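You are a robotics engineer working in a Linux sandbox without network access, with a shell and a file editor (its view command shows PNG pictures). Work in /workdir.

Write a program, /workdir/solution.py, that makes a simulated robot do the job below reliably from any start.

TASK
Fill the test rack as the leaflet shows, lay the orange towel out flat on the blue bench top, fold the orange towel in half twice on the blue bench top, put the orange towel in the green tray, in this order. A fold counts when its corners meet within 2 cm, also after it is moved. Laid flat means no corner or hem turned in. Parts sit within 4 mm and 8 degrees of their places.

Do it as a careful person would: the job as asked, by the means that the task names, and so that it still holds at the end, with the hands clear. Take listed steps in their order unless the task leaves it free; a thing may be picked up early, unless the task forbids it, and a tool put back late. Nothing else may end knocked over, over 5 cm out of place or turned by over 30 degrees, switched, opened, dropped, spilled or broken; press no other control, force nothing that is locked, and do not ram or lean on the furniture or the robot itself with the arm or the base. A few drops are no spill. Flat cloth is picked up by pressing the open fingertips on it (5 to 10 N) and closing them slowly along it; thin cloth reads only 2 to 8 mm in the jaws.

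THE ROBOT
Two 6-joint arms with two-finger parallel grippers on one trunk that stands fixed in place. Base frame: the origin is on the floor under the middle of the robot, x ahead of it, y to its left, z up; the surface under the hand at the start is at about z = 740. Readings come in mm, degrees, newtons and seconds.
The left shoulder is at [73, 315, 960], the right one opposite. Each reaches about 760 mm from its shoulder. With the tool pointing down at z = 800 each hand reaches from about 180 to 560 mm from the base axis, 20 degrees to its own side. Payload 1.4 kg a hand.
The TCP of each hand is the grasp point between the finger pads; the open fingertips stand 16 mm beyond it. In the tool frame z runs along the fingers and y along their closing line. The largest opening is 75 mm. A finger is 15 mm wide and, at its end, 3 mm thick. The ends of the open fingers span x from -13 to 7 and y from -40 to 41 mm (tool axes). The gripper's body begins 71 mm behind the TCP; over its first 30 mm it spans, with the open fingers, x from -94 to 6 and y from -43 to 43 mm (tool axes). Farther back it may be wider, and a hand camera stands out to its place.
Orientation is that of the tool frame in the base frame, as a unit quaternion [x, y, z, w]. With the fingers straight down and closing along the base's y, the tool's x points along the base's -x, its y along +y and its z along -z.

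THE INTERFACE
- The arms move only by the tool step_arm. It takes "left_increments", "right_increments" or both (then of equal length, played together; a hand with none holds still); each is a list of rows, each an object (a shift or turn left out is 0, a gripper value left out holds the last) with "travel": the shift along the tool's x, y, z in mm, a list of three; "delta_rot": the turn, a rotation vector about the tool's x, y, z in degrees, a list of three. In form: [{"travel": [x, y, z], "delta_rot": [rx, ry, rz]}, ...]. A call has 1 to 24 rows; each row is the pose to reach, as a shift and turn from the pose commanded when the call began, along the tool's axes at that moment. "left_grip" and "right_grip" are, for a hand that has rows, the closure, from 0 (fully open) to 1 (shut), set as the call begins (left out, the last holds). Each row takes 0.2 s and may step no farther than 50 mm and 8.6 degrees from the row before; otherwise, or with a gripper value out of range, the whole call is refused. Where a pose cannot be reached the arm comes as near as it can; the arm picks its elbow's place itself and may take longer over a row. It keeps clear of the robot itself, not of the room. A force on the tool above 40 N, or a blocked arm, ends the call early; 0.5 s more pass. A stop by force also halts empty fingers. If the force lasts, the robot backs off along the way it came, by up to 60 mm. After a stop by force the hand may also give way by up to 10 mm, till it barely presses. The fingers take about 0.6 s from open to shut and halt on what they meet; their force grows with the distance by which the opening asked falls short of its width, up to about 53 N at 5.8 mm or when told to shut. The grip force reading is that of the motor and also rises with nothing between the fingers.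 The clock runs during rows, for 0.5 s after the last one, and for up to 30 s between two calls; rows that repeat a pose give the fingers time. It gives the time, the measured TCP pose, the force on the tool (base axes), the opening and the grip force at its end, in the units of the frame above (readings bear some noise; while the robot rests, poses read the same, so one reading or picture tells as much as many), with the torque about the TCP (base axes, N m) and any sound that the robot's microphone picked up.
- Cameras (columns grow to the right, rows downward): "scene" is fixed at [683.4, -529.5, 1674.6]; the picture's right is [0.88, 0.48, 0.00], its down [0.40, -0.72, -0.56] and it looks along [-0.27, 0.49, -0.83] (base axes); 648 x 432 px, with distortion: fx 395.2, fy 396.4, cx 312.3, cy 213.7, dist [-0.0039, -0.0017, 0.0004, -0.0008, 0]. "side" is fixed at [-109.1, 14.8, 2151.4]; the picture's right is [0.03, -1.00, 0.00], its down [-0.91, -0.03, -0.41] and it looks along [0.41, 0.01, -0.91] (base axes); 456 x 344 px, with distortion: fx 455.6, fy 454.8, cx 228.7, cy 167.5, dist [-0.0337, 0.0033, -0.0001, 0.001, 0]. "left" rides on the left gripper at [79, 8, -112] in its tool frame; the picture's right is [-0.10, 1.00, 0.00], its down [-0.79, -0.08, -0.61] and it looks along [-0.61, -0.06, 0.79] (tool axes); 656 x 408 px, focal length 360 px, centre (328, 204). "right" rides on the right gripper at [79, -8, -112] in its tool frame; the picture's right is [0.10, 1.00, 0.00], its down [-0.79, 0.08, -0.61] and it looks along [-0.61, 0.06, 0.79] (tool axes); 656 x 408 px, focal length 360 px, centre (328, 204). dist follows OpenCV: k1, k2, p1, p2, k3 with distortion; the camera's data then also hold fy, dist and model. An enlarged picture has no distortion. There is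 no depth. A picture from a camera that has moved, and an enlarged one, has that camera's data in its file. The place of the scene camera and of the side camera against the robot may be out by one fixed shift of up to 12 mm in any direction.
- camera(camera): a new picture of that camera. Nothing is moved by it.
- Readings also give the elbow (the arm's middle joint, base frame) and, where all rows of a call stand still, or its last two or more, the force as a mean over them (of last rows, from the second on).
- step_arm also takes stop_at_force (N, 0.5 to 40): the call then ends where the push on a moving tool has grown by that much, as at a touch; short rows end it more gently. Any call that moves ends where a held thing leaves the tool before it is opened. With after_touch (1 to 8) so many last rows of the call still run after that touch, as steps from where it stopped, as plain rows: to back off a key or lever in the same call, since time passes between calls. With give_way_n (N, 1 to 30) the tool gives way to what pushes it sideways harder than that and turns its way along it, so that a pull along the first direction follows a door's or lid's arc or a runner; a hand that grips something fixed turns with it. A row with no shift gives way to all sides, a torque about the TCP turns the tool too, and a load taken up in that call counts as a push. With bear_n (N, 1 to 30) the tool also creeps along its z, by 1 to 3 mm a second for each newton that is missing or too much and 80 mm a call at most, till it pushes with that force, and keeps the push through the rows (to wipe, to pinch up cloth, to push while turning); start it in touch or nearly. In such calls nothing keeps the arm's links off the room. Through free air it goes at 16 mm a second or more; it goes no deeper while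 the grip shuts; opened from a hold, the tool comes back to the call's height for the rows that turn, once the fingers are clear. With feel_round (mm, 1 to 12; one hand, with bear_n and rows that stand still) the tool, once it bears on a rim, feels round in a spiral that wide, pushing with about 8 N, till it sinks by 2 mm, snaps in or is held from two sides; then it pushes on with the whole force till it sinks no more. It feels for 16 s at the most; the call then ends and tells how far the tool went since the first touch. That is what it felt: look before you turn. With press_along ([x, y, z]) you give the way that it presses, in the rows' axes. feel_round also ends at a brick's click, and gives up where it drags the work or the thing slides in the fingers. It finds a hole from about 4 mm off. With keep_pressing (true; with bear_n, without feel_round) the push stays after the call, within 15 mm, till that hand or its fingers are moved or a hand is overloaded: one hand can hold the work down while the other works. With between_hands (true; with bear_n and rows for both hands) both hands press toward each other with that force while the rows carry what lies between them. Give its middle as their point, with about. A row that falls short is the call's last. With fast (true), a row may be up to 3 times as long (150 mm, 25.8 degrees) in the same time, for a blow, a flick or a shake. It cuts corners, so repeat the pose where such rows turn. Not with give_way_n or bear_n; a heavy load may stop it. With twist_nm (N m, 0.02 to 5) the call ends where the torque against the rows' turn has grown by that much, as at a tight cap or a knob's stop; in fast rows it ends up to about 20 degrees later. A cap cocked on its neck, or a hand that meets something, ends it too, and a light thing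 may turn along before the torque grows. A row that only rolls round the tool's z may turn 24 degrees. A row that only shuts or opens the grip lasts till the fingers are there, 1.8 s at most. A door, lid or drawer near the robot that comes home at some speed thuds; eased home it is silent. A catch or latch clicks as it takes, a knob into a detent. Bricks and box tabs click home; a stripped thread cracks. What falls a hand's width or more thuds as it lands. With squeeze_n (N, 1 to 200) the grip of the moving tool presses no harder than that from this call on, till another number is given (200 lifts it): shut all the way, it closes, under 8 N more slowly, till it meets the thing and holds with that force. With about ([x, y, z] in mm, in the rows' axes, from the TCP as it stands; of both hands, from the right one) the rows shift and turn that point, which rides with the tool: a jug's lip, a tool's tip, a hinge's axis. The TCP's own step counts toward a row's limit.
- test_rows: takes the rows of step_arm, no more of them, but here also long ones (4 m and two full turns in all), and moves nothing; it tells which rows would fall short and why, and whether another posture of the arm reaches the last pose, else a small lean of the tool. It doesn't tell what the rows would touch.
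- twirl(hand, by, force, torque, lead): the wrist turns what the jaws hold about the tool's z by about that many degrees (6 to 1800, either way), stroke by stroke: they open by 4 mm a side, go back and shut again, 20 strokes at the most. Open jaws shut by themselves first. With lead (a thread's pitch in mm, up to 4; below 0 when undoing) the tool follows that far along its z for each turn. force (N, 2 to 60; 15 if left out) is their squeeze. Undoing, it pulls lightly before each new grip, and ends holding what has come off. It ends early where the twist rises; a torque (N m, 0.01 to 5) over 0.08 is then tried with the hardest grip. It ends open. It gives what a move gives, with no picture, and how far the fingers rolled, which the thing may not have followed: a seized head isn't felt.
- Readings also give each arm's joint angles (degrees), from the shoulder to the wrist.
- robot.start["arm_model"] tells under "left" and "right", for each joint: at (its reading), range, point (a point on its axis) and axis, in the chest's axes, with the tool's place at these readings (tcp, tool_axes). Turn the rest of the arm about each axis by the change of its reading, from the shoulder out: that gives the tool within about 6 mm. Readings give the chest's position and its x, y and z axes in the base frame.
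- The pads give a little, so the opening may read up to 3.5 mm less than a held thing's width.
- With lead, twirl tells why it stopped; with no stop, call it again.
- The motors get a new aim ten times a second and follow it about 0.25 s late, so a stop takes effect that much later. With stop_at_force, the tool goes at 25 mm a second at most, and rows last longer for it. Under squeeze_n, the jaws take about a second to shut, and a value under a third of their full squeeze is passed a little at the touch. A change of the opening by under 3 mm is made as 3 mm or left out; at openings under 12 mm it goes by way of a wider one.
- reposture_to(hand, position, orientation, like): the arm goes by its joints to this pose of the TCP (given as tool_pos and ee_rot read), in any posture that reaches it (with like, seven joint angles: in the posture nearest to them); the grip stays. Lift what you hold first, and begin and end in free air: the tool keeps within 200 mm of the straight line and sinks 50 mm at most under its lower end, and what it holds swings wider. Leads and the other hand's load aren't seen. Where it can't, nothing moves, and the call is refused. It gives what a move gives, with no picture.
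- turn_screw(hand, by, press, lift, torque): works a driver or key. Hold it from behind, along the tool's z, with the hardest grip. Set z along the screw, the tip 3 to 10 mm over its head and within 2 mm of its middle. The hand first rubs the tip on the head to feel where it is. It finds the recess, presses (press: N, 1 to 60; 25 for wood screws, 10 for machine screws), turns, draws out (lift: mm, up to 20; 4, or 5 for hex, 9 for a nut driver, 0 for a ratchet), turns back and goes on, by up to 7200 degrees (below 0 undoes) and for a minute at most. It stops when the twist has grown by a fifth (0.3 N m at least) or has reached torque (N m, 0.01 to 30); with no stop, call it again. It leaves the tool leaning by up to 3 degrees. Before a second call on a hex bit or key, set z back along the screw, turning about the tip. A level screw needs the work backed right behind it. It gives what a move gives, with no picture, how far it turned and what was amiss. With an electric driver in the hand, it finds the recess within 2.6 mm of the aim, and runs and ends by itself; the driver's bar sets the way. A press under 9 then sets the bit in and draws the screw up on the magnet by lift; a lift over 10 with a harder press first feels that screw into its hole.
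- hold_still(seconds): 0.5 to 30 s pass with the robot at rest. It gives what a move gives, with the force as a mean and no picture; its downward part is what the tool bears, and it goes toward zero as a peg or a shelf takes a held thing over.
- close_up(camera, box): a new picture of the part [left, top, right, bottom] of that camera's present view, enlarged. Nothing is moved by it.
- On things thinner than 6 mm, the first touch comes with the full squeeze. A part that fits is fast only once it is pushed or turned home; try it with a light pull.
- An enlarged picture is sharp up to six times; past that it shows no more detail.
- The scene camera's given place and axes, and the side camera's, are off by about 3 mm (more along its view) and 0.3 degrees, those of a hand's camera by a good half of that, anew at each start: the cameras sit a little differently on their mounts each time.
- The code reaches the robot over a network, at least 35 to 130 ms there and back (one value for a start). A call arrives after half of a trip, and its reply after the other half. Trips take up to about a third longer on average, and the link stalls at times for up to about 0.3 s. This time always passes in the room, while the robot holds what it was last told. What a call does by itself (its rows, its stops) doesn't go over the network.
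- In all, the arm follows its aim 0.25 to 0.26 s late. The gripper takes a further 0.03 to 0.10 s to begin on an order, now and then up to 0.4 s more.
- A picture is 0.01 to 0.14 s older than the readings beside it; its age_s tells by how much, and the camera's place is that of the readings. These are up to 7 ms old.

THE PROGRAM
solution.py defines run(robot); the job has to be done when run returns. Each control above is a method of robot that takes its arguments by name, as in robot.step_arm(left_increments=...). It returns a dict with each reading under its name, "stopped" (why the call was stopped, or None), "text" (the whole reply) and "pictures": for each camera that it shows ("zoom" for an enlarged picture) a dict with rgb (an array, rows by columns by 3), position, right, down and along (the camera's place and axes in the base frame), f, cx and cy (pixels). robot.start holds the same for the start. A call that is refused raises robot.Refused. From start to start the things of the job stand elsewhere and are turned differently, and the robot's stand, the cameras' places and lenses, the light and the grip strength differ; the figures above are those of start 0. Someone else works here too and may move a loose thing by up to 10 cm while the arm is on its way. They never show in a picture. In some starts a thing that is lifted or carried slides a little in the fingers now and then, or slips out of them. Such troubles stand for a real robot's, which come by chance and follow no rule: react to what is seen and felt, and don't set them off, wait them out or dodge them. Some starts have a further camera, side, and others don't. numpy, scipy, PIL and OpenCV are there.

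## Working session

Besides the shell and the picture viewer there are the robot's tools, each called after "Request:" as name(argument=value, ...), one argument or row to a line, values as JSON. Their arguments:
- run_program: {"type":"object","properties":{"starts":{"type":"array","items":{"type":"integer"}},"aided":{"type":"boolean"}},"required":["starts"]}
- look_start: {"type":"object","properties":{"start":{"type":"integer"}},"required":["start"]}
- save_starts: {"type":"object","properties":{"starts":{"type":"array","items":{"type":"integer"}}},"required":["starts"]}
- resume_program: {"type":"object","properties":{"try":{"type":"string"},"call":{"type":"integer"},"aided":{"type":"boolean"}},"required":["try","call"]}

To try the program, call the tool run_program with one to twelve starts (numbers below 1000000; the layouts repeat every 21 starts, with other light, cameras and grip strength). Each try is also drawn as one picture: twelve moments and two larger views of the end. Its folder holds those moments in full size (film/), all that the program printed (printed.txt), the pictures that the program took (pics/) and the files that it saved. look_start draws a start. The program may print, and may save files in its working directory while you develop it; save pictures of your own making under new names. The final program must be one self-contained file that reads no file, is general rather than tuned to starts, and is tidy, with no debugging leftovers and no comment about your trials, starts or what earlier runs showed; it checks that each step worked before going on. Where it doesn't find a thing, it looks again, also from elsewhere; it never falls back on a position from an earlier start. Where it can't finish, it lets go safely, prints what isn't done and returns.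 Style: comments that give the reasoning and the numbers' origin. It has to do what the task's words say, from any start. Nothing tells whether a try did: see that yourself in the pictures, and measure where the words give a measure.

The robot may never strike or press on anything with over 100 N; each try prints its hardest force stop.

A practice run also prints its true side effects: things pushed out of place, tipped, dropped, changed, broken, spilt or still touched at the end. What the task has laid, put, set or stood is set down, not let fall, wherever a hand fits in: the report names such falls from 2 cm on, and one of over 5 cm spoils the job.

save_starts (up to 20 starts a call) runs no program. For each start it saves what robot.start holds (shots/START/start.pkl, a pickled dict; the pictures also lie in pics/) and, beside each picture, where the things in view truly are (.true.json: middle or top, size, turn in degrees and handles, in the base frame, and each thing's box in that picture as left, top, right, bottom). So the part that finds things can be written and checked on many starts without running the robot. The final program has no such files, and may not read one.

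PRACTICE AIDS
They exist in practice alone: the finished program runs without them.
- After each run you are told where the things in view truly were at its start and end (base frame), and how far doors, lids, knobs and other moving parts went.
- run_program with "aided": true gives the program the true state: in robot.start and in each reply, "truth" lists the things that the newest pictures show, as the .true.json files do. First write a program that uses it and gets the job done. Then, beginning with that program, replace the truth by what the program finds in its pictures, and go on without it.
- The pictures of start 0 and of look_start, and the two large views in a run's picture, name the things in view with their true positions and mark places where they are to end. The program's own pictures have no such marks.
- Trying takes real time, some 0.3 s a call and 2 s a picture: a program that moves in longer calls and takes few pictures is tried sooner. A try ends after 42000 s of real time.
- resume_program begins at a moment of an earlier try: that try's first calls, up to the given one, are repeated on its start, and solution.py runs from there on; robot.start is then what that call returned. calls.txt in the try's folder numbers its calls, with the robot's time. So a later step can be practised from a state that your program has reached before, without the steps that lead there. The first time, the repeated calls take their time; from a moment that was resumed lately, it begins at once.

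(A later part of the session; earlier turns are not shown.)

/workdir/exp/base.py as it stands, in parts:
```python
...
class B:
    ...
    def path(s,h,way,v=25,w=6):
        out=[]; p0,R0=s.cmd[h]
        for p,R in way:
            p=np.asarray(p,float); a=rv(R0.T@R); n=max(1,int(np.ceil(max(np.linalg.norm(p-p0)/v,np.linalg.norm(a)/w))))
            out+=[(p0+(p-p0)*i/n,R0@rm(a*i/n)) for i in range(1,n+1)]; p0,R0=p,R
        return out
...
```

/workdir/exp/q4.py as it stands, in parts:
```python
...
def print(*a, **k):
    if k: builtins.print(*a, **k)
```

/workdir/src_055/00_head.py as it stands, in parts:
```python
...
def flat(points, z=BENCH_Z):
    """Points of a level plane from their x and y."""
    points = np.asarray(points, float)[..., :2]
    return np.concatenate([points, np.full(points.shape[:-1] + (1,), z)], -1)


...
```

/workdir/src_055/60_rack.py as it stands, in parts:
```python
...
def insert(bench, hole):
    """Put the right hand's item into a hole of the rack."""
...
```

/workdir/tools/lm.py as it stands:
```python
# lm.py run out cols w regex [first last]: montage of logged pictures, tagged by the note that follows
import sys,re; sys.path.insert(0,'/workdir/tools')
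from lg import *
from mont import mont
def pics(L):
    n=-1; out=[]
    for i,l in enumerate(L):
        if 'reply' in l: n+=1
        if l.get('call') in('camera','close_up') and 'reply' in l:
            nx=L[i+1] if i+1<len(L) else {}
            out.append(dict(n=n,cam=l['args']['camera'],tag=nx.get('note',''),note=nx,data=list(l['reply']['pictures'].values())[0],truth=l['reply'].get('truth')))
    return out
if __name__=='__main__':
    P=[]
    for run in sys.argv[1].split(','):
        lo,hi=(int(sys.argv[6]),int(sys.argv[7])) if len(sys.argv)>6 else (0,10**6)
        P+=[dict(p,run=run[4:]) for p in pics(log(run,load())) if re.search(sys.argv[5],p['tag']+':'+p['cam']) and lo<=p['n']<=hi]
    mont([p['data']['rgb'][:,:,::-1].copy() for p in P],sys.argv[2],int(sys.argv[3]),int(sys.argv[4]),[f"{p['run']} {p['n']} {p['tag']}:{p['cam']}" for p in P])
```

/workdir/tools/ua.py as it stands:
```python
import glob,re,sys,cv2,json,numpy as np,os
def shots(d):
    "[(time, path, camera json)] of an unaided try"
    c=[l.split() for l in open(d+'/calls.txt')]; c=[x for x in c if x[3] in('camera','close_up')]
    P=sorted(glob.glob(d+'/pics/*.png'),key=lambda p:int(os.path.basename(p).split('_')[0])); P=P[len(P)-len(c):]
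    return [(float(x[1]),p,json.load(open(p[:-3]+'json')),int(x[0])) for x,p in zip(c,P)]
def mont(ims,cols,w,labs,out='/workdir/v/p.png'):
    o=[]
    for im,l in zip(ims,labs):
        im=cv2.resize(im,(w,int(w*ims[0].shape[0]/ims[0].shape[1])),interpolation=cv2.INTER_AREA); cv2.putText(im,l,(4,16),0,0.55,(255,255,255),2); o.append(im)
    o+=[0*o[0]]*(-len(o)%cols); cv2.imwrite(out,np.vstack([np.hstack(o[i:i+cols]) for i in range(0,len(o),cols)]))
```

```bash
cd /workdir; cat src/60_rack.py | grep -v "# DEV$"
```

```text
# --------------------------------------------------------- filling the rack

# The leaflet's steps: bottles into the rings of their colour, vials into the
# square holes, the cup into the big hole.
STEPS = ([(BOTTLES[colour], ring) for colour, ring in RINGS.items()]
         + [(VIAL, square) for square in SQUARES] + [(CUP, CUP_HOLE)])
GRIP_HEIGHT = 44.0      # the fingertips stay 6 mm above the rack when an item is home
SQUEEZE = 25.0          # firm against the rim of a hole, mild for thin plastic
HOVER = 70.0            # from here the fingertips clear every item
LEANS = (0, 10, 20, 30, 40, -12, -24)    # a leaning hand reaches farther, or nearer


def tool_yaws(item_pose, kind):
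    """The yaws at which the jaws can close on an item: any, or square to a vial's faces."""
    return heading(item_pose[1][:, 0]) + np.arange(0, 360, 90) if kind.square else np.arange(-180, 180, 15)


def hover_over(grasp):
    return shifted(grasp, grasp[1][:, 2] * HOVER / grasp[1][2, 2])


def plan_grasp(bench, hand, item, leans):
    """The pose and opening that leave the fingers most room, or None."""
    arm, best = bench.rig.arms[hand], (0, None)
    heap = np.minimum(CELL * ndimage.distance_transform_edt(bench.towel), 75) + BENCH_Z
    for lean in leans:
        # The closing jaws turn a vial square to themselves, if it is not too far askew.
        for yaw, askew in itertools.product(tool_yaws(item.pose, item.kind), (0, -20, 20) if item.kind.square else [0]):
            grasp = item.place + GRIP_HEIGHT * UP, tool_axes(yaw + askew, lean)
            way_in = [blend(grasp, hover_over(grasp), part) for part in (0, 0.15, 0.4, 1)]
            cost = 0.1 * abs(lean) + 0.25 * abs(askew) + 0.01 * norm(turn_of(grasp[1] @ arm.goal[1].T))
            if 25 - cost < best[0] or not all(arm.reaches(pose, 2) for pose in way_in):
                continue
            for gap in (11, 8, 5):
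                opening = item.kind.width + 0.3 * abs(askew) + 2 * gap
                room = min(bench.room(hand, pose, opening, item) for pose in way_in)
                points = placed(grasp, hand_points(opening))
                # Brushing the towel does no harm, but pinching it would.
                soft = np.clip((points[:, 2] - heap[cell_of(points)]).min() + 5, 4, 10)
                score = 15 + min(room, gap, soft) - cost
                if room > 1 and score > best[0]:
                    best = score, (grasp, opening)
    return best[1]


def pick(bench, hand, item, leans):
    """Grip an item and lift it a little."""
    rig, arm, kind = bench.rig, bench.rig.arms[hand], item.kind
    bench.park(OTHER[hand])
    for _ in range(5):
        plan = plan_grasp(bench, hand, item, leans)
        if plan is None:
            raise Trouble(f"no room to grip the {kind.name}")
        grasp, opening = plan
        if item.camera == hand and norm(hover_over(grasp)[0] - arm.goal[0]) < 20 and norm(
                turn_of(grasp[1] @ arm.goal[1].T)) < 17:
            break
        bench.travel(hand, hover_over(grasp), MAX_OPENING)
        bench.items.remove(item)
        found = [new for new in bench.note_items(rig.look(hand)) if new.kind is kind]
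        if not found:
            raise Trouble(f"the {kind.name} is no longer where it was seen")
        item = min(found, key=lambda new, old=item: norm(new.place - old.place))
    bench.items.remove(item)
    rig.move(hand, hover_over(grasp), grasp, step=20, **{f"{hand}_grip": 1 - opening / MAX_OPENING})
    rig.grip([hand], 0, 5, squeeze_n=SQUEEZE)
    if not -4 < arm.width - kind.width < 3:
        rig.grip([hand], opening)
        raise Trouble(f"the jaws did not close on the {kind.name}")
    # The jaws centre the item and square it to themselves.
    arm.held = Item(kind, (placed(inverse(arm.pose), item.place) * [1, 0, 1],
                           grasp[1].T @ rot_z(heading(np.cross(grasp[1][:, 1], UP)))))
    rig.move(hand, shifted(grasp, 20 * UP), step=12)


def check_grip(arm):
    if arm.width < arm.held.kind.width - 5:
        name, arm.held = arm.held.kind.name, None
        raise Trouble(f"the {name} has slipped out of the {arm.hand} hand")


def measure_held(rig, hand):
    """See how the item sits in the jaws; the bare bench should be behind it.

    One camera can't tell a shift across the fingers from a slide along them.
    Up to 3 mm it is taken for the first, which the approach may leave."""
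    arm, held = rig.arms[hand], rig.arms[hand].held
    check_grip(arm)
    picture = rig.look(hand)
    picture.pose = arm.true_mount
    fits = []
    for across in (-2.5, 0, 2.5):
        pose, quality = fit_item(picture, held.kind, shifted(held.pose, [across, 0, 0]), [4, 1, 0, 1, 2, 0], (2, 1, 1))
        fits.append((quality - 0.01 * norm(pose[0] - held.pose[0]), pose))
    if max(score for score, _ in fits) < 0.8:
        for slide in (-4, 0, 4, 8, 12):
            pose, quality = fit_item(picture, held.kind, shifted(held.pose, [0, 0, slide]), [0, 1, 2, 1, 1, 0], (2, 1))
            fits.append((quality - 0.05 - 0.006 * norm(pose[0] - held.pose[0]), pose))
    score, pose = max(fits, key=lambda fit: fit[0])
    if score > 0.5:
        held.pose = pose


def holding(held, place, yaw):
    """The tool pose at which the held item stands upright at a place."""
    return compose((place, rot_z(yaw)), inverse(held.pose))


def stand(bench, hand):
    """Stand the held item on a free spot where the right hand can take it."""
    rig, arm, best = bench.rig, bench.rig.arms[hand], (-np.inf, None, None)
    held, opening = arm.held, arm.held.kind.width + 14
    bare = CELL * ndimage.distance_transform_edt(bench.top & ~bench.towel & ~bench.green)
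    for place in flat(grid((220, 520), (-160, 161), 20)).reshape(-1, 3):
        space = min(bare[cell_of(place)] + 35, bench.distance(place[None] + 10 * UP), 90)
        score = space - 0.03 * abs(place[1]) - 0.1 * max(norm(place[:2] - shoulder("right")[:2]) - 430, 0)
        if bare[cell_of(place)] < 25 or score < best[0]:
            continue
        if plan_grasp(bench, "right", Item(CUP, (place, np.eye(3))), [0]) is None:
            continue
        for yaw in sorted(range(-120, 121, 15), key=lambda yaw: abs(yaw + 45 * SIDE[hand])):
            pose = holding(held, place, yaw)
            if all(arm.reaches(p, 3) and bench.room(hand, p, opening) > 10 for p in (pose, hover_over(pose))):
                best = score, place, yaw
                break
    _, place, yaw = best
    if place is None:
        raise Trouble("no free spot within reach")
    bench.travel(hand, holding(held, place + 20 * UP, yaw))
    measure_held(rig, hand)
    # Aiming 4 mm too low makes sure that the item is down before it is let go.
    rig.move(hand, holding(held, place + 10 * UP, yaw), holding(held, place - 4 * UP, yaw), step=10, free=False)
    stood, arm.held = compose(arm.pose, held.pose), None
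    rig.grip([hand], opening)
    bench.items.append(Item(held.kind, (flat(stood[0]), rot_z(heading(stood[1][:, 0])))))
    carry(bench, {hand: hover_over(arm.goal)}, step=25)
    return bench.items[-1]


def settle(rig, hand, pose):
    """Come down to a pose with every joint turning the way it will go on to
    turn.  Friction then leaves the same error each time, which can be taken off."""
    arm = rig.arms[hand]
    end = arm.reading_for(pose)
    back = arm.reading_for(shifted(pose, 12 * UP)) - end
    back = np.where(back < -0.1, np.minimum(back, -0.7), np.maximum(back, 0.7))
    path = line(arm.goal, arm.true_pose(end + back), 15)
    rig.play({hand: path + [arm.true_pose(end + part * back) for part in (1, 0.6, 0.3, 0.1, 0.03, 0, 0)]}, False)


def try_hole(bench, hole, yaw):
    """Line the held item up over its hole by eye and push it in.  The holes
    leave 1 mm all round, so it may meet the rim; then it is lifted for a new go
    a little aside, first along the camera's view, where the eye is least sure."""
    rig, arm = bench.rig, bench.rig.arms["right"]
    held, looks = arm.held, 0
    goal = holding(held, placed(bench.rack, hole + 9 * UP), yaw)
    wanted = hole + 5 * UP, bench.rack[1].T @ rot_z(yaw)
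    asides = list(flat([(0.3, 0), (0.9, 0), (2, 0), (-1, 0), (0.9, 1.3), (0.9, -1.3), (3, 0), (-2, 0)], 0) @ wanted[1].T)

    def observe():
        """The rack's pose as the camera sees it now, and the item's in the rack's frame."""
        check_grip(arm)
        rack = bench.see_rack(rig.look("right"))
        if rack is None:
            raise Trouble("the rack is not where it was")
        return rack, compose(inverse(rack), compose(arm.pose, held.pose))

    for go in range(24):
        wanted, looks = (hole + asides[0] + 5 * UP, wanted[1]), looks + 1
        settle(rig, "right", goal)
        rack, seen = observe()
        # The joints stop with a scatter of about 1 mm, so the errors are averaged.
        corrected = compose(compose(compose(rack, wanted), inverse(compose(rack, seen))), goal)
        start, goal = goal, blend(goal, corrected, 1 / min(go + 1, 3))
        if norm((seen[0] - wanted[0])[:2]) > 0.8 + 0.1 * looks:
            continue
        top = arm.pose[0][2] - seen[0][2]
        rig.move("right", shifted(start, -(seen[0][2] + 11) * UP), step=4, free=False)
        if top - arm.pose[0][2] > 5:
            rig.move("right", shifted(start, -(seen[0][2] + HOLE_DEPTH + 5) * UP), step=6, free=False)
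            if top - arm.pose[0][2] > HOLE_DEPTH - 6:
                return True
            rig.move("right", start, step=10, free=False)
        else:
            # The foot is on the rim, which tells how far from the camera it is.
            ray = unit(held.pose[0] - arm.true_mount[0])
            slide = ray * np.clip(observe()[1][0][2], -8, 8) / ray[2]
            held.pose, goal = shifted(held.pose, slide), shifted(goal, -goal[1] @ slide)
        tried, looks = asides.pop(0), 0
        if not asides:
            break
        goal = shifted(goal, rack[1] @ (asides[0] - tried))
    rig.move("right", shifted(goal, 12 * UP), step=10, free=False)
    return False


def insert(bench, hole):
    """Put the right hand's item into a hole of the rack."""
    rig, arm = bench.rig, bench.rig.arms["right"]
    held, kind, centre = arm.held, arm.held.kind, flat(hole, 0)
    measure_held(rig, "right")

    def score(yaw):
        poses = [holding(held, placed(bench.rack, centre + z * UP), yaw) for z in (-HOLE_DEPTH, 0, 60)]
        if not all(arm.reaches(pose, 2) for pose in poses):
            return -np.inf
        return min(min(bench.room("right", pose, kind.width + 8) for pose in poses), 12) - 0.02 * abs(wrap(yaw))

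    yaw = max(tool_yaws(bench.rack, kind), key=score)
    bench.travel("right", holding(held, placed(bench.rack, centre + 22 * UP), yaw))
    if not try_hole(bench, centre, yaw):
        raise Trouble(f"the {kind.name} does not go into its hole")
    arm.held = None
    rig.grip(["right"], kind.width + 10)
    rig.move("right", shifted(arm.goal, 20 * UP), shifted(arm.goal, (HOVER + 10) * UP), step=25, free=False)
    bench.racked[hole] = Item(kind, (centre - HOLE_DEPTH * UP, np.eye(3)))
    picture = rig.look("right")
    if not bench.shows_home(picture, bench.see_rack(picture) or bench.rack, hole):
        bench.review_rack()


def rack_item(bench, kind, hole):
    """The left hand passes on what the right hand can't reach, by way of the bench."""
    ways = [("right", [0]), ("left", LEANS), ("right", LEANS)]
    for item, (hand, leans) in itertools.product(bench.find(kind), ways):
        if plan_grasp(bench, hand, item, leans) is not None:
            if leans is LEANS:
                pick(bench, hand, item, leans)
                item = stand(bench, hand)
            pick(bench, "right", item, [0])
            return insert(bench, hole)
    raise Trouble(f"neither hand can grip the {kind.name}")


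def free_hands(bench):
    """After trouble: put down what is still held and draw the hands back."""
    for hand, arm in bench.rig.arms.items():
        if arm.goal[0][2] < BENCH_Z + GRIP_HEIGHT + HOVER - 5:
            carry(bench, {hand: (at_height(arm.goal[0], BENCH_Z + GRIP_HEIGHT + HOVER), arm.goal[1])}, step=20, free=False)
        if arm.held is not None and arm.width > arm.held.kind.width - 5:
            stand(bench, hand)
        arm.held = None


def fill_rack(bench):
    bench.survey("left", lambda: len(bench.items) >= len(STEPS))
    bench.place_leaflet()
    troubled = False
    for _ in range(len(STEPS) + 10):
        try:
            if troubled:
                free_hands(bench)
                bench.review_rack()
            undone, troubled = [(kind, hole) for kind, hole in STEPS if hole not in bench.racked], False
            if undone:
                rack_item(bench, *undone[0])
            else:
                bench.review_rack()
                if len(bench.racked) == len(STEPS):
                    return
        except Trouble as trouble:
            print(f"Trying again: {trouble}.")
            troubled = True
    raise Trouble("missing in the rack: " + ", ".join(kind.name for kind, hole in STEPS if hole not in bench.racked))
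```

```bash
cd /workdir; cat > tools/u1.py <<'E'
import sys; sys.path.insert(0,'/workdir/tools')
from ua import *
# u1.py cols w  RUN_startS:t0:t1[:regex] ...
cols,w=map(int,sys.argv[1:3]); ims=[];labs=[]
for a in sys.argv[3:]:
    d,t0,t1,*rx=a.split(':')
    for t,p,j,c in shots('/workdir/runs/'+d):
        if float(t0)<=t<=float(t1) and re.search(rx[0] if rx else 'left|right',os.path.basename(p)): ims.append(cv2.imread(p)); labs.append(f'{d[-4:]} {t:.0f} {os.path.basename(p)[:-4]}')
print(len(ims)); mont(ims,cols,w,labs)
E
tail -45 runs/055_start1020/calls.txt | cut -c1-60 | awk '{printf "%s/%s/%s ",$1,$2,$4}'; python3 tools/u1.py 3 520 055_start1020:470:530
```

```text
267/523.5/camera 268/526.3/step_arm 269/526.4/camera 270/529.1/step_arm 271/529.2/camera 272/532.2/step_arm 273/535.5/step_arm 274/535.5/camera 275/537.9/step_arm 276/538.0/camera 277/540.9/step_arm 278/541.0/camera 279/544.0/step_arm 280/544.1/camera 281/547.0/step_arm 282/547.0/camera 283/549.4/step_arm 284/549.4/camera 285/552.3/step_arm 286/552.5/camera 287/554.0/step_arm 288/554.0/camera 289/556.6/step_arm 290/556.7/camera 291/559.0/step_arm 292/559.1/camera 293/562.1/step_arm 294/562.2/camera 295/564.8/step_arm 296/564.8/camera 297/568.1/step_arm 298/568.2/camera 299/569.7/step_arm 300/569.8/camera 301/571.9/step_arm 302/572.1/camera 303/574.4/step_arm 304/574.5/camera 305/577.4/step_arm 306/577.5/camera 307/580.0/step_arm 308/580.1/camera 309/583.3/step_arm 310/583.4/camera 311/587.1/step_arm 15
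```

View /workdir/v/p.png

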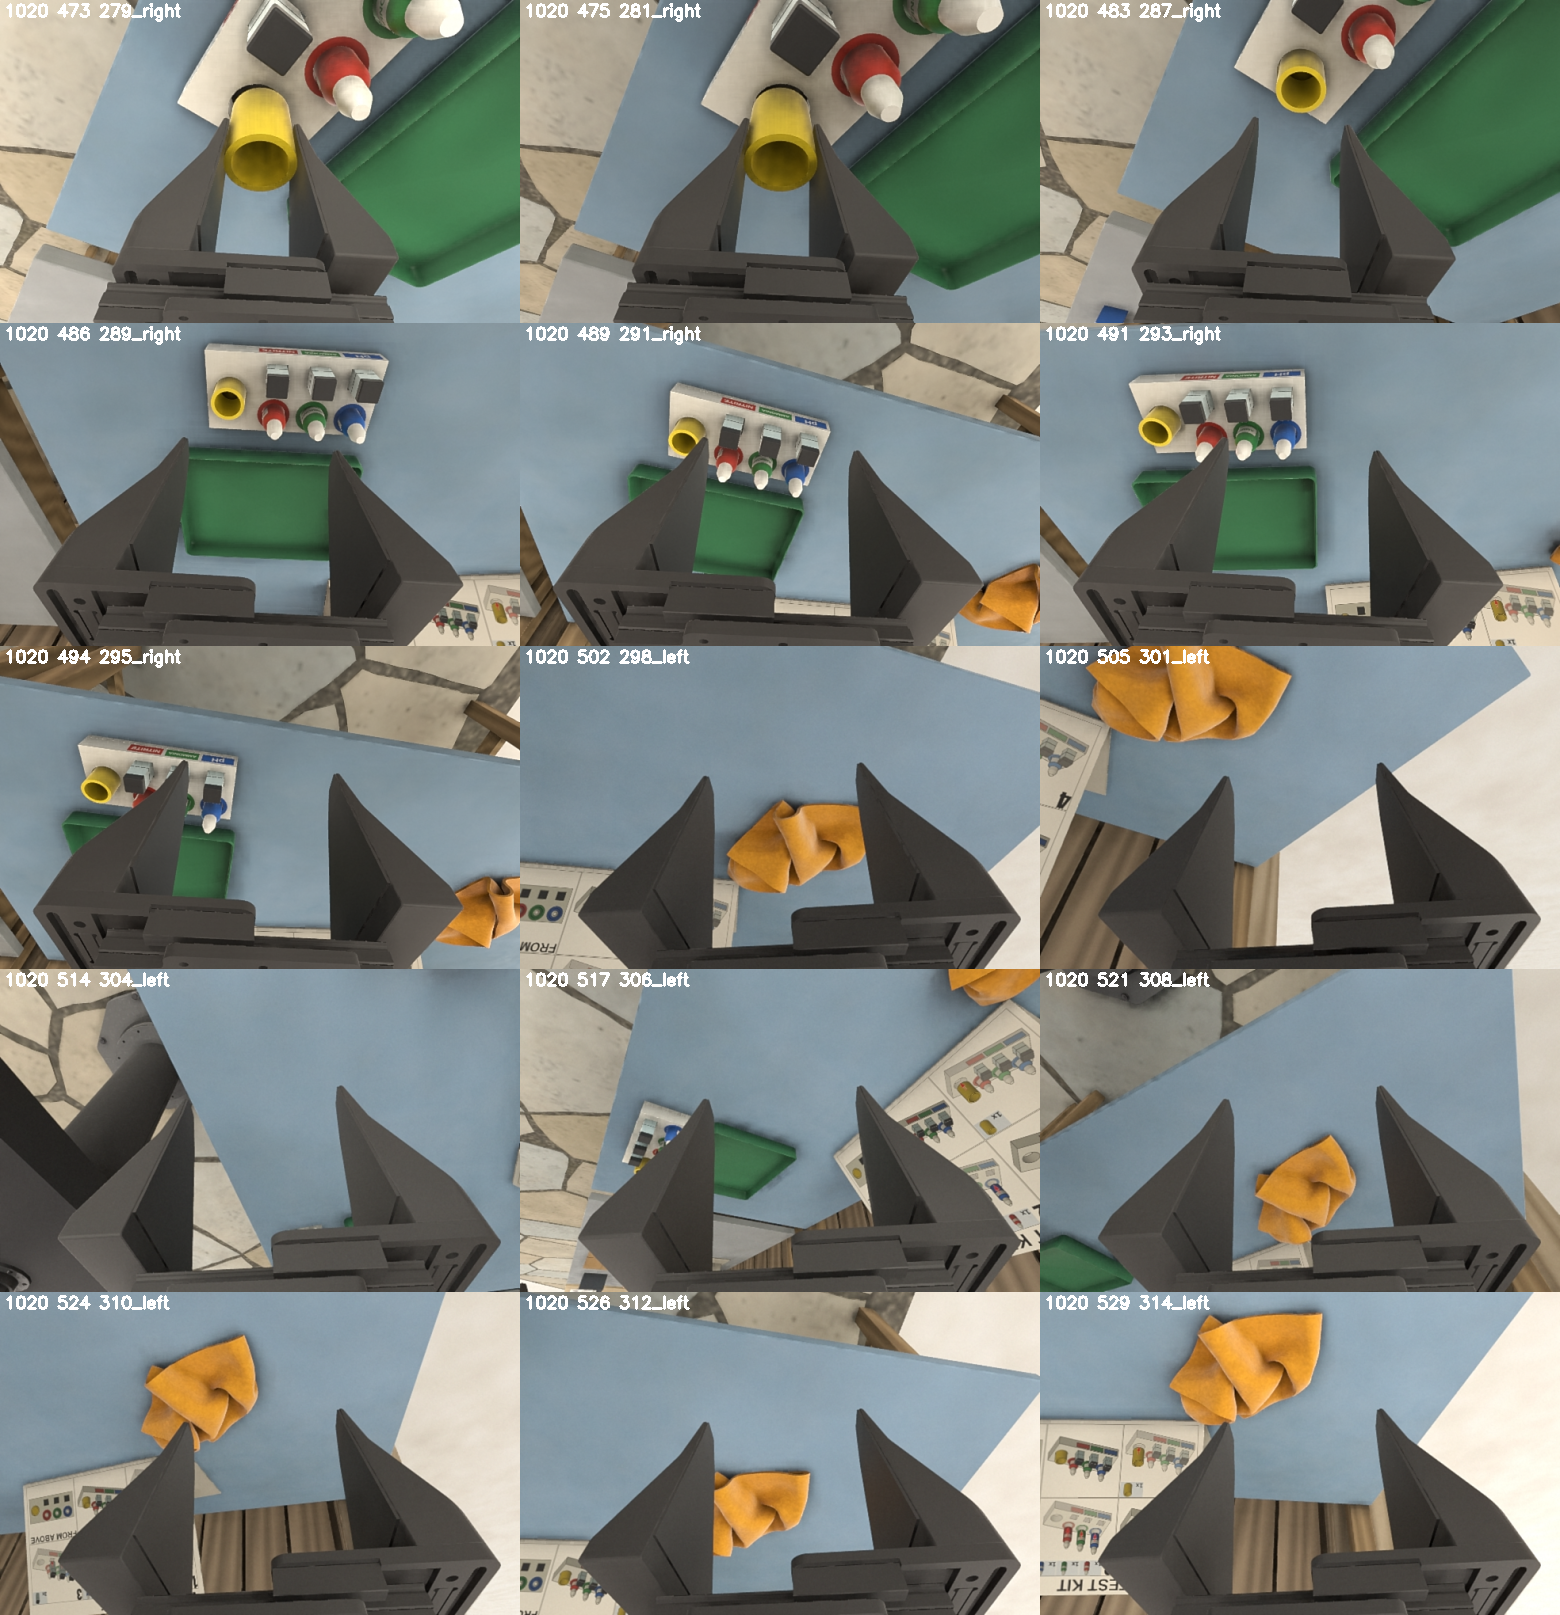

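```bash
cd /workdir; cat > tools/u2.py <<'E'
import sys; sys.path.insert(0,'/workdir/tools')
from ua import *
# last hand picture before each given time
cols,w=map(int,sys.argv[1:3]); ims=[];labs=[]
for a in sys.argv[3:]:
    d,*ts=a.split(':'); S=shots('/workdir/runs/055_start'+d if len(d)<5 else '/workdir/runs/'+d)
    for t0 in ts:
        t,p,j,c=[s for s in S if s[0]<=float(t0) and re.search('left|right',os.path.basename(s[1]))][-1]
        ims.append(cv2.imread(p)[20:330,130:530]); labs.append(f'{d[-4:]} {t:.0f} {os.path.basename(p)[:-4]}')
mont(ims,cols,w,labs)
E
python3 - <<'E'
import sys; sys.path.insert(0,'/workdir/tools')
from ua import *
S=shots('/workdir/runs/055_start1014')
for lo,hi in((1130,1215),(1472,1545),(1814,1885),(2285,2415),(2950,3020),(3348,3420),(3961,4090)):
    print([(round(t),os.path.basename(p).split('_')[1][0]) for t,p,j,c in S if lo<t<hi and 'zoom' not in p])
E
```

```text
[(1133, 'l'), (1137, 'l'), (1151, 'l'), (1167, 's'), (1167, 's'), (1172, 'l'), (1186, 's'), (1187, 's'), (1194, 'l'), (1206, 'l')]
[(1475, 'l'), (1479, 'l'), (1493, 'l'), (1509, 's'), (1509, 's'), (1514, 'l'), (1526, 'l'), (1539, 's'), (1539, 's')]
[(1818, 'l'), (1821, 'l'), (1836, 'l'), (1851, 's'), (1852, 's'), (1856, 'l'), (1869, 'l'), (1882, 's'), (1882, 's')]
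[(2288, 'l'), (2292, 'l'), (2306, 'l'), (2322, 's'), (2322, 's'), (2327, 'l'), (2339, 'l'), (2352, 'r'), (2357, 'r'), (2395, 'r'), (2395, 's'), (2395, 's'), (2398, 'r'), (2407, 'r')]
[(2953, 'l'), (2957, 'l'), (2971, 'l'), (2987, 's'), (2987, 's'), (2992, 'l'), (3004, 'l'), (3017, 's'), (3017, 's')]
[(3352, 'l'), (3356, 'l'), (3370, 'l'), (3386, 's'), (3386, 's'), (3390, 'l'), (3403, 'l'), (3416, 's'), (3417, 's')]
[(3964, 'l'), (3968, 'l'), (3983, 'l'), (3998, 's'), (3999, 's'), (4003, 'l'), (4016, 'l'), (4028, 'r'), (4034, 'r'), (4072, 'r'), (4072, 's'), (4072, 's'), (4076, 'r'), (4083, 'r')]
```

```bash
cd /workdir; python3 tools/u2.py 5 320 1014:1173:1515:1527:1857:1870:2328:2340:2408:2993:3005:3391:3404:4004:4017:4087 1013:1367:1435:2045:2115:3422 1012:821:878 1017:794:870:1656
```

```text
(no output)
```

View /workdir/v/p.png

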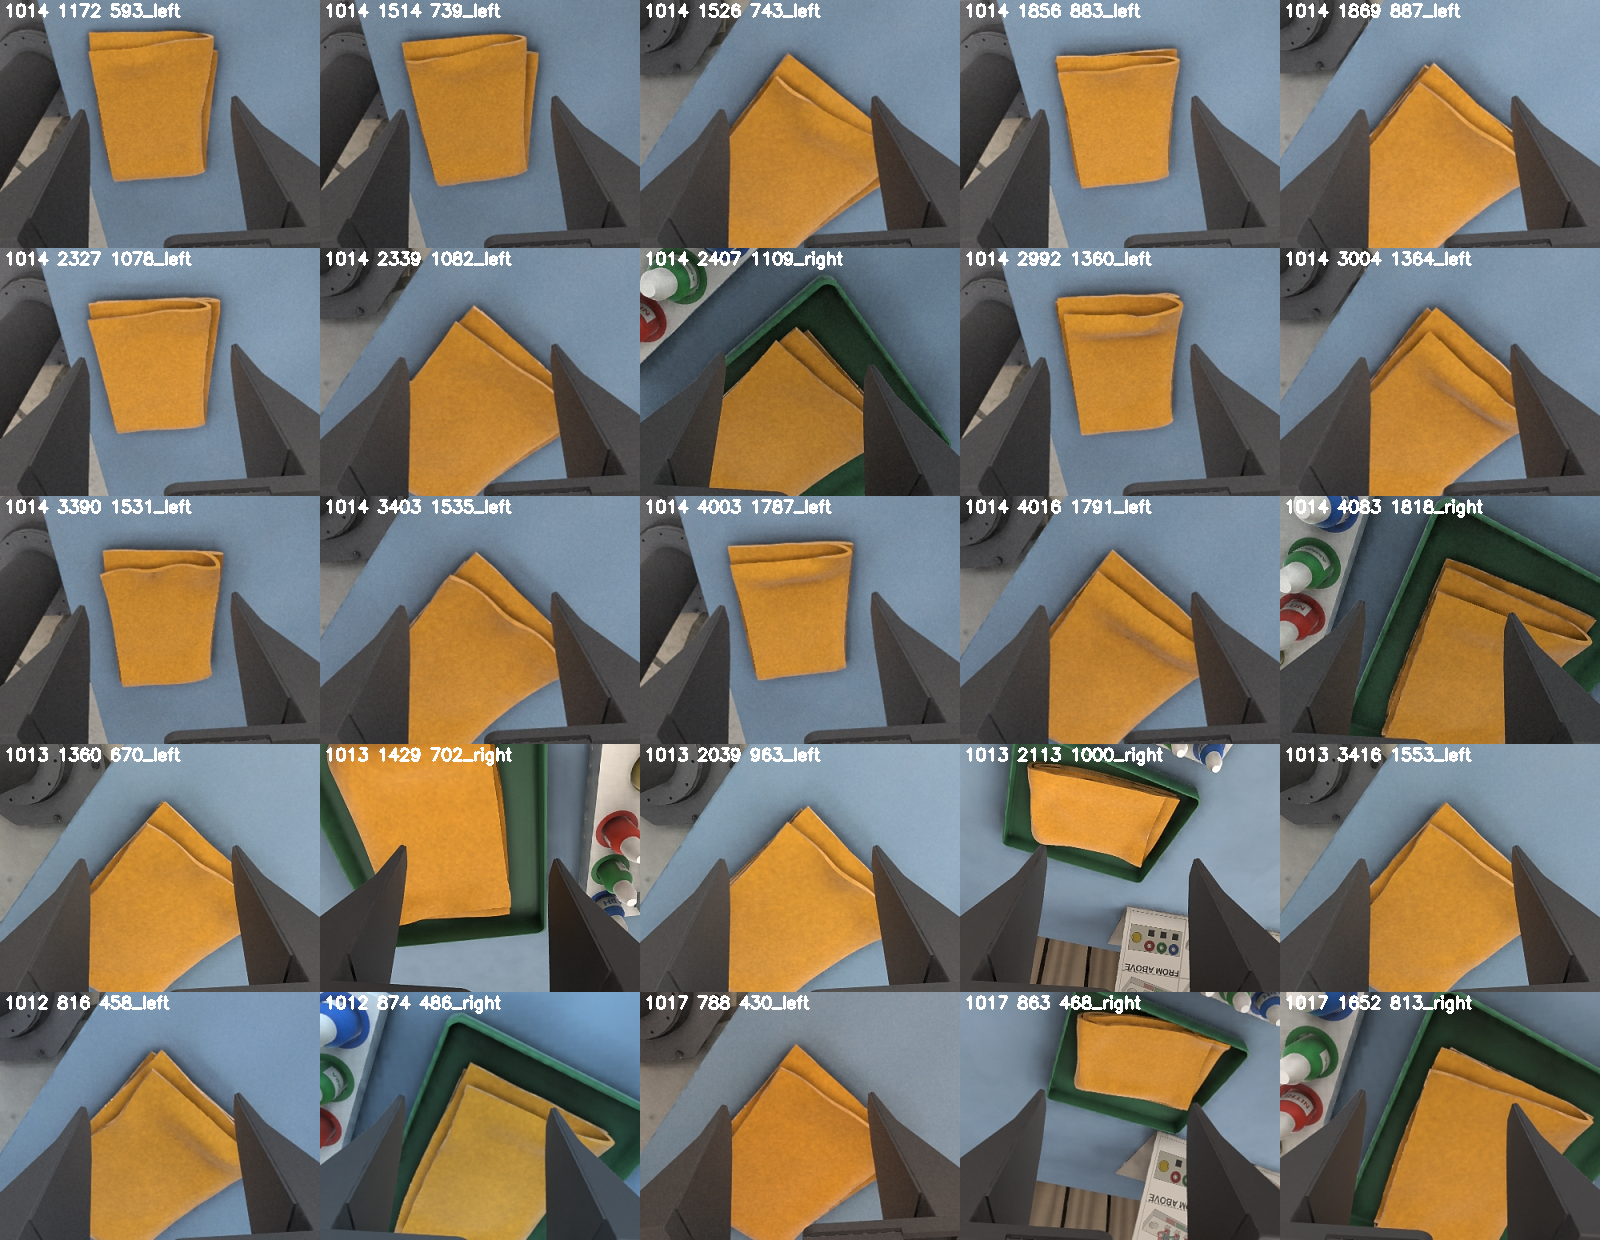

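```bash
cd /workdir; sed -i 's/\[20:330,130:530\]/[slice(*map(int,os.environ.get("R","20,330").split(",")))][:,slice(*map(int,os.environ.get("C","130,530").split(",")))]/' tools/u2.py; R=0,408 C=0,656 python3 tools/u2.py 4 400 1014:1134:1138:1152:1173:1819:1822:1837:1857:3353:3357:3371:3391:3965:3969:3984:4004; cat tools/z6.py | head -30; cat tools/rp.py | head -40
```

```text
# gap views on the plan with true corners; cached for tuning
from rp import *
from m8 import cycles,gap
import itertools
out=[]
for run,Cs in itertools.groupby(list(cycles(sys.argv[1:])),key=lambda C:C['run']):
    S,L,rig,P,pic,_=state(run)
    for C in Cs:
        if 'fold2' not in C or not C['seen']: continue
        p=[p for p in P if p['n']>C['nfold2'] and p['tag']=='gap'][0]; q=pic(p); corner=p['note']['corner']
        out.append(dict(id=C['id'],A=C['var'][0],true=S.placed(S.inverse(corner),C['fold2']),seen=C['seen'][0],corner=corner,cam=q.pose,data=p['data'],hidden=q.hidden,orange=q.colours['orange'],smooth=q.smooth))
pickle.dump(out,open('/tmp/gaps.pkl','wb'))
ims=[];lab=[]
for o in out:
    if gap(o['true'])>26: continue
    q=S.Picture('left',o['data']); q.pose=o['cam']; k=7
    plan=S.grid((-12,36),(-36,12),1/k); px=q.project(S.placed(o['corner'],S.flat(plan,22.5)))
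    im=np.uint8(np.clip(np.stack([S.sample(np.float32(q.rgb[...,c]),px) for c in (2,1,0)],-1),0,255)).copy()
    cam=S.placed(S.inverse(o['corner']),q.pose[0])
    for nm,t in zip(('B1','T1','T2','B2'),o['true']):
        a=cam+(t-cam)*(22.5-cam[2])/(t[2]-cam[2]); xy=(int((a[1]+36)*k),int((a[0]+12)*k)); cv2.circle(im,xy,3,(255,0,255),-1); cv2.putText(im,nm+f' {t[2]:.0f}',xy,0,.45,(0,0,0))
    ims.append(im); lab.append(f"{o['id']} {o['A']} true {gap(o['true']):.0f} seen {o['seen']}")
mont(ims,'/workdir/v/p.png',6,290,lab)
# rp.py: replay helpers. state(run) -> S, L, rig (calibrated as in the run)
import sys,time; sys.path.insert(0,'/workdir/tools')
from lm import *
import cv2
def state(run):
    S=load(); L=log(run,S); rig=S.Rig(Replay(L))
    errs=[l for l in open(f'/workdir/runs/{run}/say.txt') if '] rack [' in l][0]
    v=[np.array(x.split(),float) for x in re.findall(r'\[([^\]]*)\]',errs)[1:]]
    for a,x in zip(rig.arms.values(),v[1:]): a.set_errors(x)
    P=pics(L); w={'left':75,'right':75}; k=0
    for l in L:
        if 'reply' in l and 'left_grip_width' in l['reply']: w={h:l['reply'][h+'_grip_width'] for h in w}; last=l['reply']
        if l.get('call') in('camera','close_up') and 'reply' in l: P[k]['w']=w; P[k]['last']=last; k+=1
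    def pic(p):
        [a.take(p["last"]) for a in rig.arms.values()]; return rig.place_picture(S.Picture(p['cam'],p['data']))
    for p in P:
        if p['cam'] not in S.BENCH_TINTS and 'close' not in p['tag'] and p['data']['f']<600: pic(p).colours
    return S,L,rig,P,pic,v[0]
import glob,pickle
def bench_of(run,S):
    class Ld(pickle.Unpickler):
        def persistent_load(s,n): return getattr(S,n)
    f=sorted(glob.glob(f'/workdir/runs/{run}/cp*.pkl'))[0]; return Ld(open(f,'rb')).load()['bench']
_state=state
def state(run):
    r=_state(run)
    try: r[2].fixed_errors=bench_of(run,r[0]).rig.fixed_errors
    except Exception as e: print('no fixed errors',e)
    return r
```

View /workdir/v/p.png

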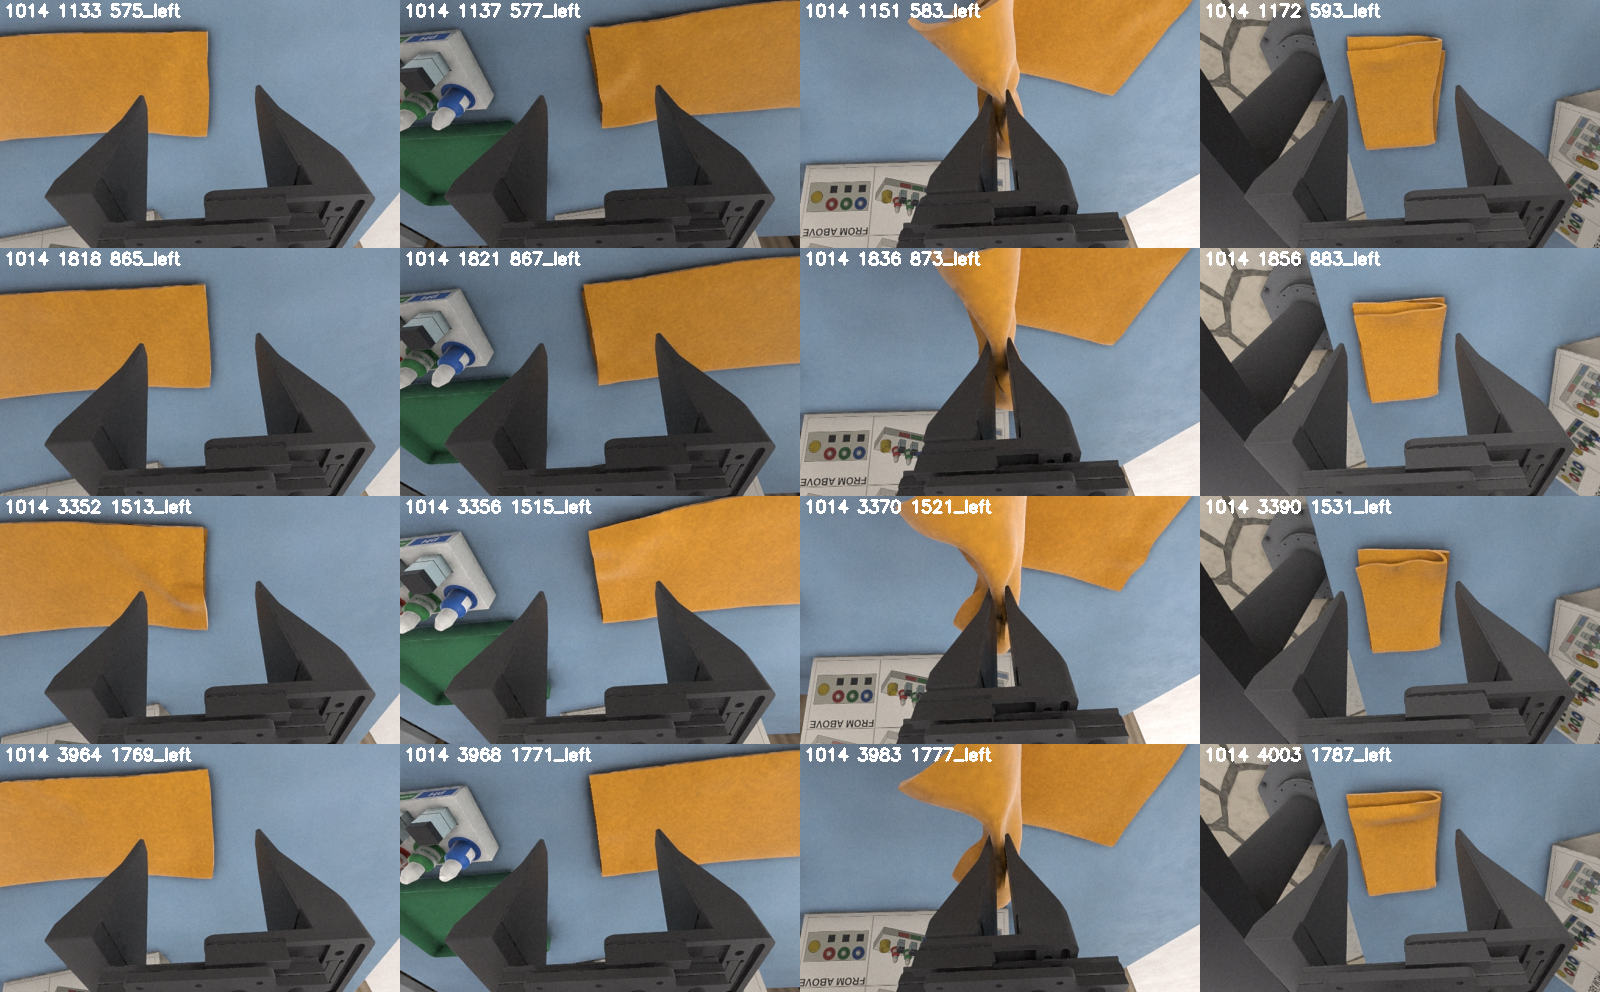

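```bash
cd /workdir; cat > tools/k3.py <<'E'
import sys,re,glob,ast,numpy as np
rows=[]
for d in sorted(glob.glob(f'/workdir/runs/{sys.argv[1]}_start*')):
    order=None; lines=open(d+'/say.txt').read().splitlines(); cur={}
    for i,l in enumerate(lines):
        m=re.search(r'snap (\S+) (\[\[.*\]\]) \S+ w (\[.*\])',l)
        if 'upright' in l: cur['up']=l.split('upright')[1]
        if '] tray [' in l: cur['trayp']=re.findall(r'-?\d+',l.split('tray [')[1])[:3]
        if not m: continue
        tag,c=m[1],np.array(ast.literal_eval(m[2]),float)
        if tag=='flat': order=None; flat=c
        if tag=='fold1':
            far=flat[:,0]>flat[:,0].mean(); left=flat[:,1]>flat[:,1].mean()
            try: order=[int(np.where(a&b)[0][0]) for a,b in((far,left),(~far,left),(~far,~left),(far,~left))]
            except IndexError: order=None
        if order and tag in('fold2','scooped','shut','drawn','rim','laid','tray'):
            q=c[order]; cur[tag]=q[1:,1]-q[0,1]; cur[tag+'z']=q[3,2]-740
            if tag=='tray':
                print(d[-3:],cur['trayp'][0],' | '.join('%3d %3d %3d'%tuple(cur[t]) for t in('fold2','shut','drawn','rim','laid','tray')),'z',cur['fold2z'],cur['trayz'],cur['up']); rows.append([cur[t] for t in('fold2','scooped','shut','drawn','rim','laid','tray')])
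r=np.array(rows); print(np.median(r-r[:,:1],0)); print(np.median(r[:,:,1]-r[:,:,2],0))
E
python3 tools/k3.py 054
```

```text
197 579   2  17   0 |   2  17   0 |   1  16  -1 |   1  16  -1 |   1  17  -1 |   2  18  -1 z 25.0 28.0  [22  2] [19  0]
199 479   3   4  -8 |   4   4  -9 |   3   3  -9 |   3   4  -3 |   7   9  -3 |   7  10  -2 z 23.0 27.0  [4 3] [2 0]
200 530   4  12  -7 |   4  12  -8 |   3  11  -9 |   4  12  -7 |   2  11  -7 |   3  11  -7 z 20.0 24.0  [15  0] [15  0]
200 526   5  13   1 |   5  14  -1 |   4  12  -4 |   5  13  -2 |   5  14  -1 |   6  15  -1 z 22.0 25.0  [17  0] [17  0]
201 582   7  10  -2 |   7  10  -4 |   7  10  -5 |   7  10  -4 |   7  11  -5 |   7  11  -5 z 20.0 25.0  [22  0] [22  0]
201 581  19 -13 -13 |  19 -13 -16 |  22 -17 -20 |  22 -18 -19 |  22 -20 -20 |  22 -20 -19 z 19.0 21.0  [21  0] [21  0]
202 428   4  12  -2 |   5  12  -3 |   5  12  -3 |   5  11  -1 |   7  15   0 |   6  15   0 z 23.0 26.0  [15 20] [4 0]
202 428   9  20   5 |   8  19   3 |   9  18   2 |   8  17   1 |   4  14  -3 |   4  13  -4 z 24.0 26.0  [15 20] [3 0]
203 533   2   7 -10 |   2   7 -10 |   2   7 -10 |   2   8  -6 |   4  11  -5 |   4  10  -6 z 21.0 25.0  [10  6] [6 0]
203 533  10  11  -5 |  10  11  -5 |  10  11  -6 |  10  12  -3 |   7  11  -4 |   7  11  -4 z 19.0 24.0  [10  6] [5 0]
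203 533   9  10  -6 |   9  10  -6 |   9   9  -7 |   9  10  -6 |   7  10  -6 |   7   9  -6 z 25.0 27.0  [9 4] [5 0]
204 480   4   6  -6 |   3   6  -9 |   3   5  -9 |   3   5  -6 |   6  11  -4 |   6  11  -3 z 24.0 28.0  [8 3] [5 0]
204 480  13  12  -7 |  13  12  -6 |  13  11  -7 |  14  13  -4 |  10  12  -6 |  10  12  -6 z 21.0 25.0  [8 3] [6 0]
205 482   2   7  -9 |   2   7 -10 |   1   6 -10 |   2   7  -6 |   4  11  -5 |   5  12  -4 z 21.0 25.0  [5 1] [3 0]
205 482   3   5 -10 |   4   6 -10 |   2   3 -12 |   3   5  -8 |   6   7  -6 |   6   7  -6 z 25.0 28.0  [6 3] [3 0]
205 482  15   0  -6 |  16   0 -12 |  10  -5 -20 |  12  -3 -17 |  15   0 -14 |  15   0 -14 z 21.0 26.0  [6 2] [3 0]
206 533  13  11  -5 |  13  11  -6 |  13   7  -9 |  13   6 -10 |   6  -1 -15 |   6  -1 -15 z 21.0 25.0  [19  0] [19  0]
207 532   3   7  -9 |   4   7  -8 |   4   7  -9 |   4   8  -3 |   4   9  -4 |   4   9  -4 z 24.0 27.0  [13  8] [7 0]
208 578   2  18   4 |   2  18   4 |   1  16   1 |   1  17   2 |   1  15   0 |   1  16   0 z 20.0 24.0  [23  1] [21  0]
208 580   7  16   0 |   8  17   0 |   7  15  -1 |   7  16  -1 |   4  11  -6 |   4  12  -6 z 20.0 24.0  [24  2] [22  0]
209 480   5   8  -6 |   5   8  -7 |   4   7  -7 |   5   8  -4 |   7  10  -3 |   7  10  -3 z 21.0 24.0  [8 3] [6 0]
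209 480   1   4 -18 |   1   4 -19 |  -1   2 -21 |   1   4 -16 |   4   7 -12 |   4   7 -12 z 28.0 31.0  [8 3] [6 0]
209 479   3  10  -6 |   4  11  -6 |   2   9  -8 |   3  10  -4 |   4  13  -3 |   4  13  -3 z 25.0 29.0  [8 3] [5 0]
209 478   3   7  -8 |   4   8  -8 |   3   7  -9 |   3   7  -6 |   5  10  -5 |   5  10  -5 z 23.0 26.0  [8 3] [5 0]
[[ 0.   0.   0. ]
 [ 0.   0.  -1. ]
 [ 0.   0.  -1. ]
 [ 0.  -1.  -1.5]
 [ 0.   0.   0.5]
 [ 0.5  1.   1. ]
 [ 1.   1.5  1. ]]
[15.5 16.  16.  16.  14.  15.  15.5]
```

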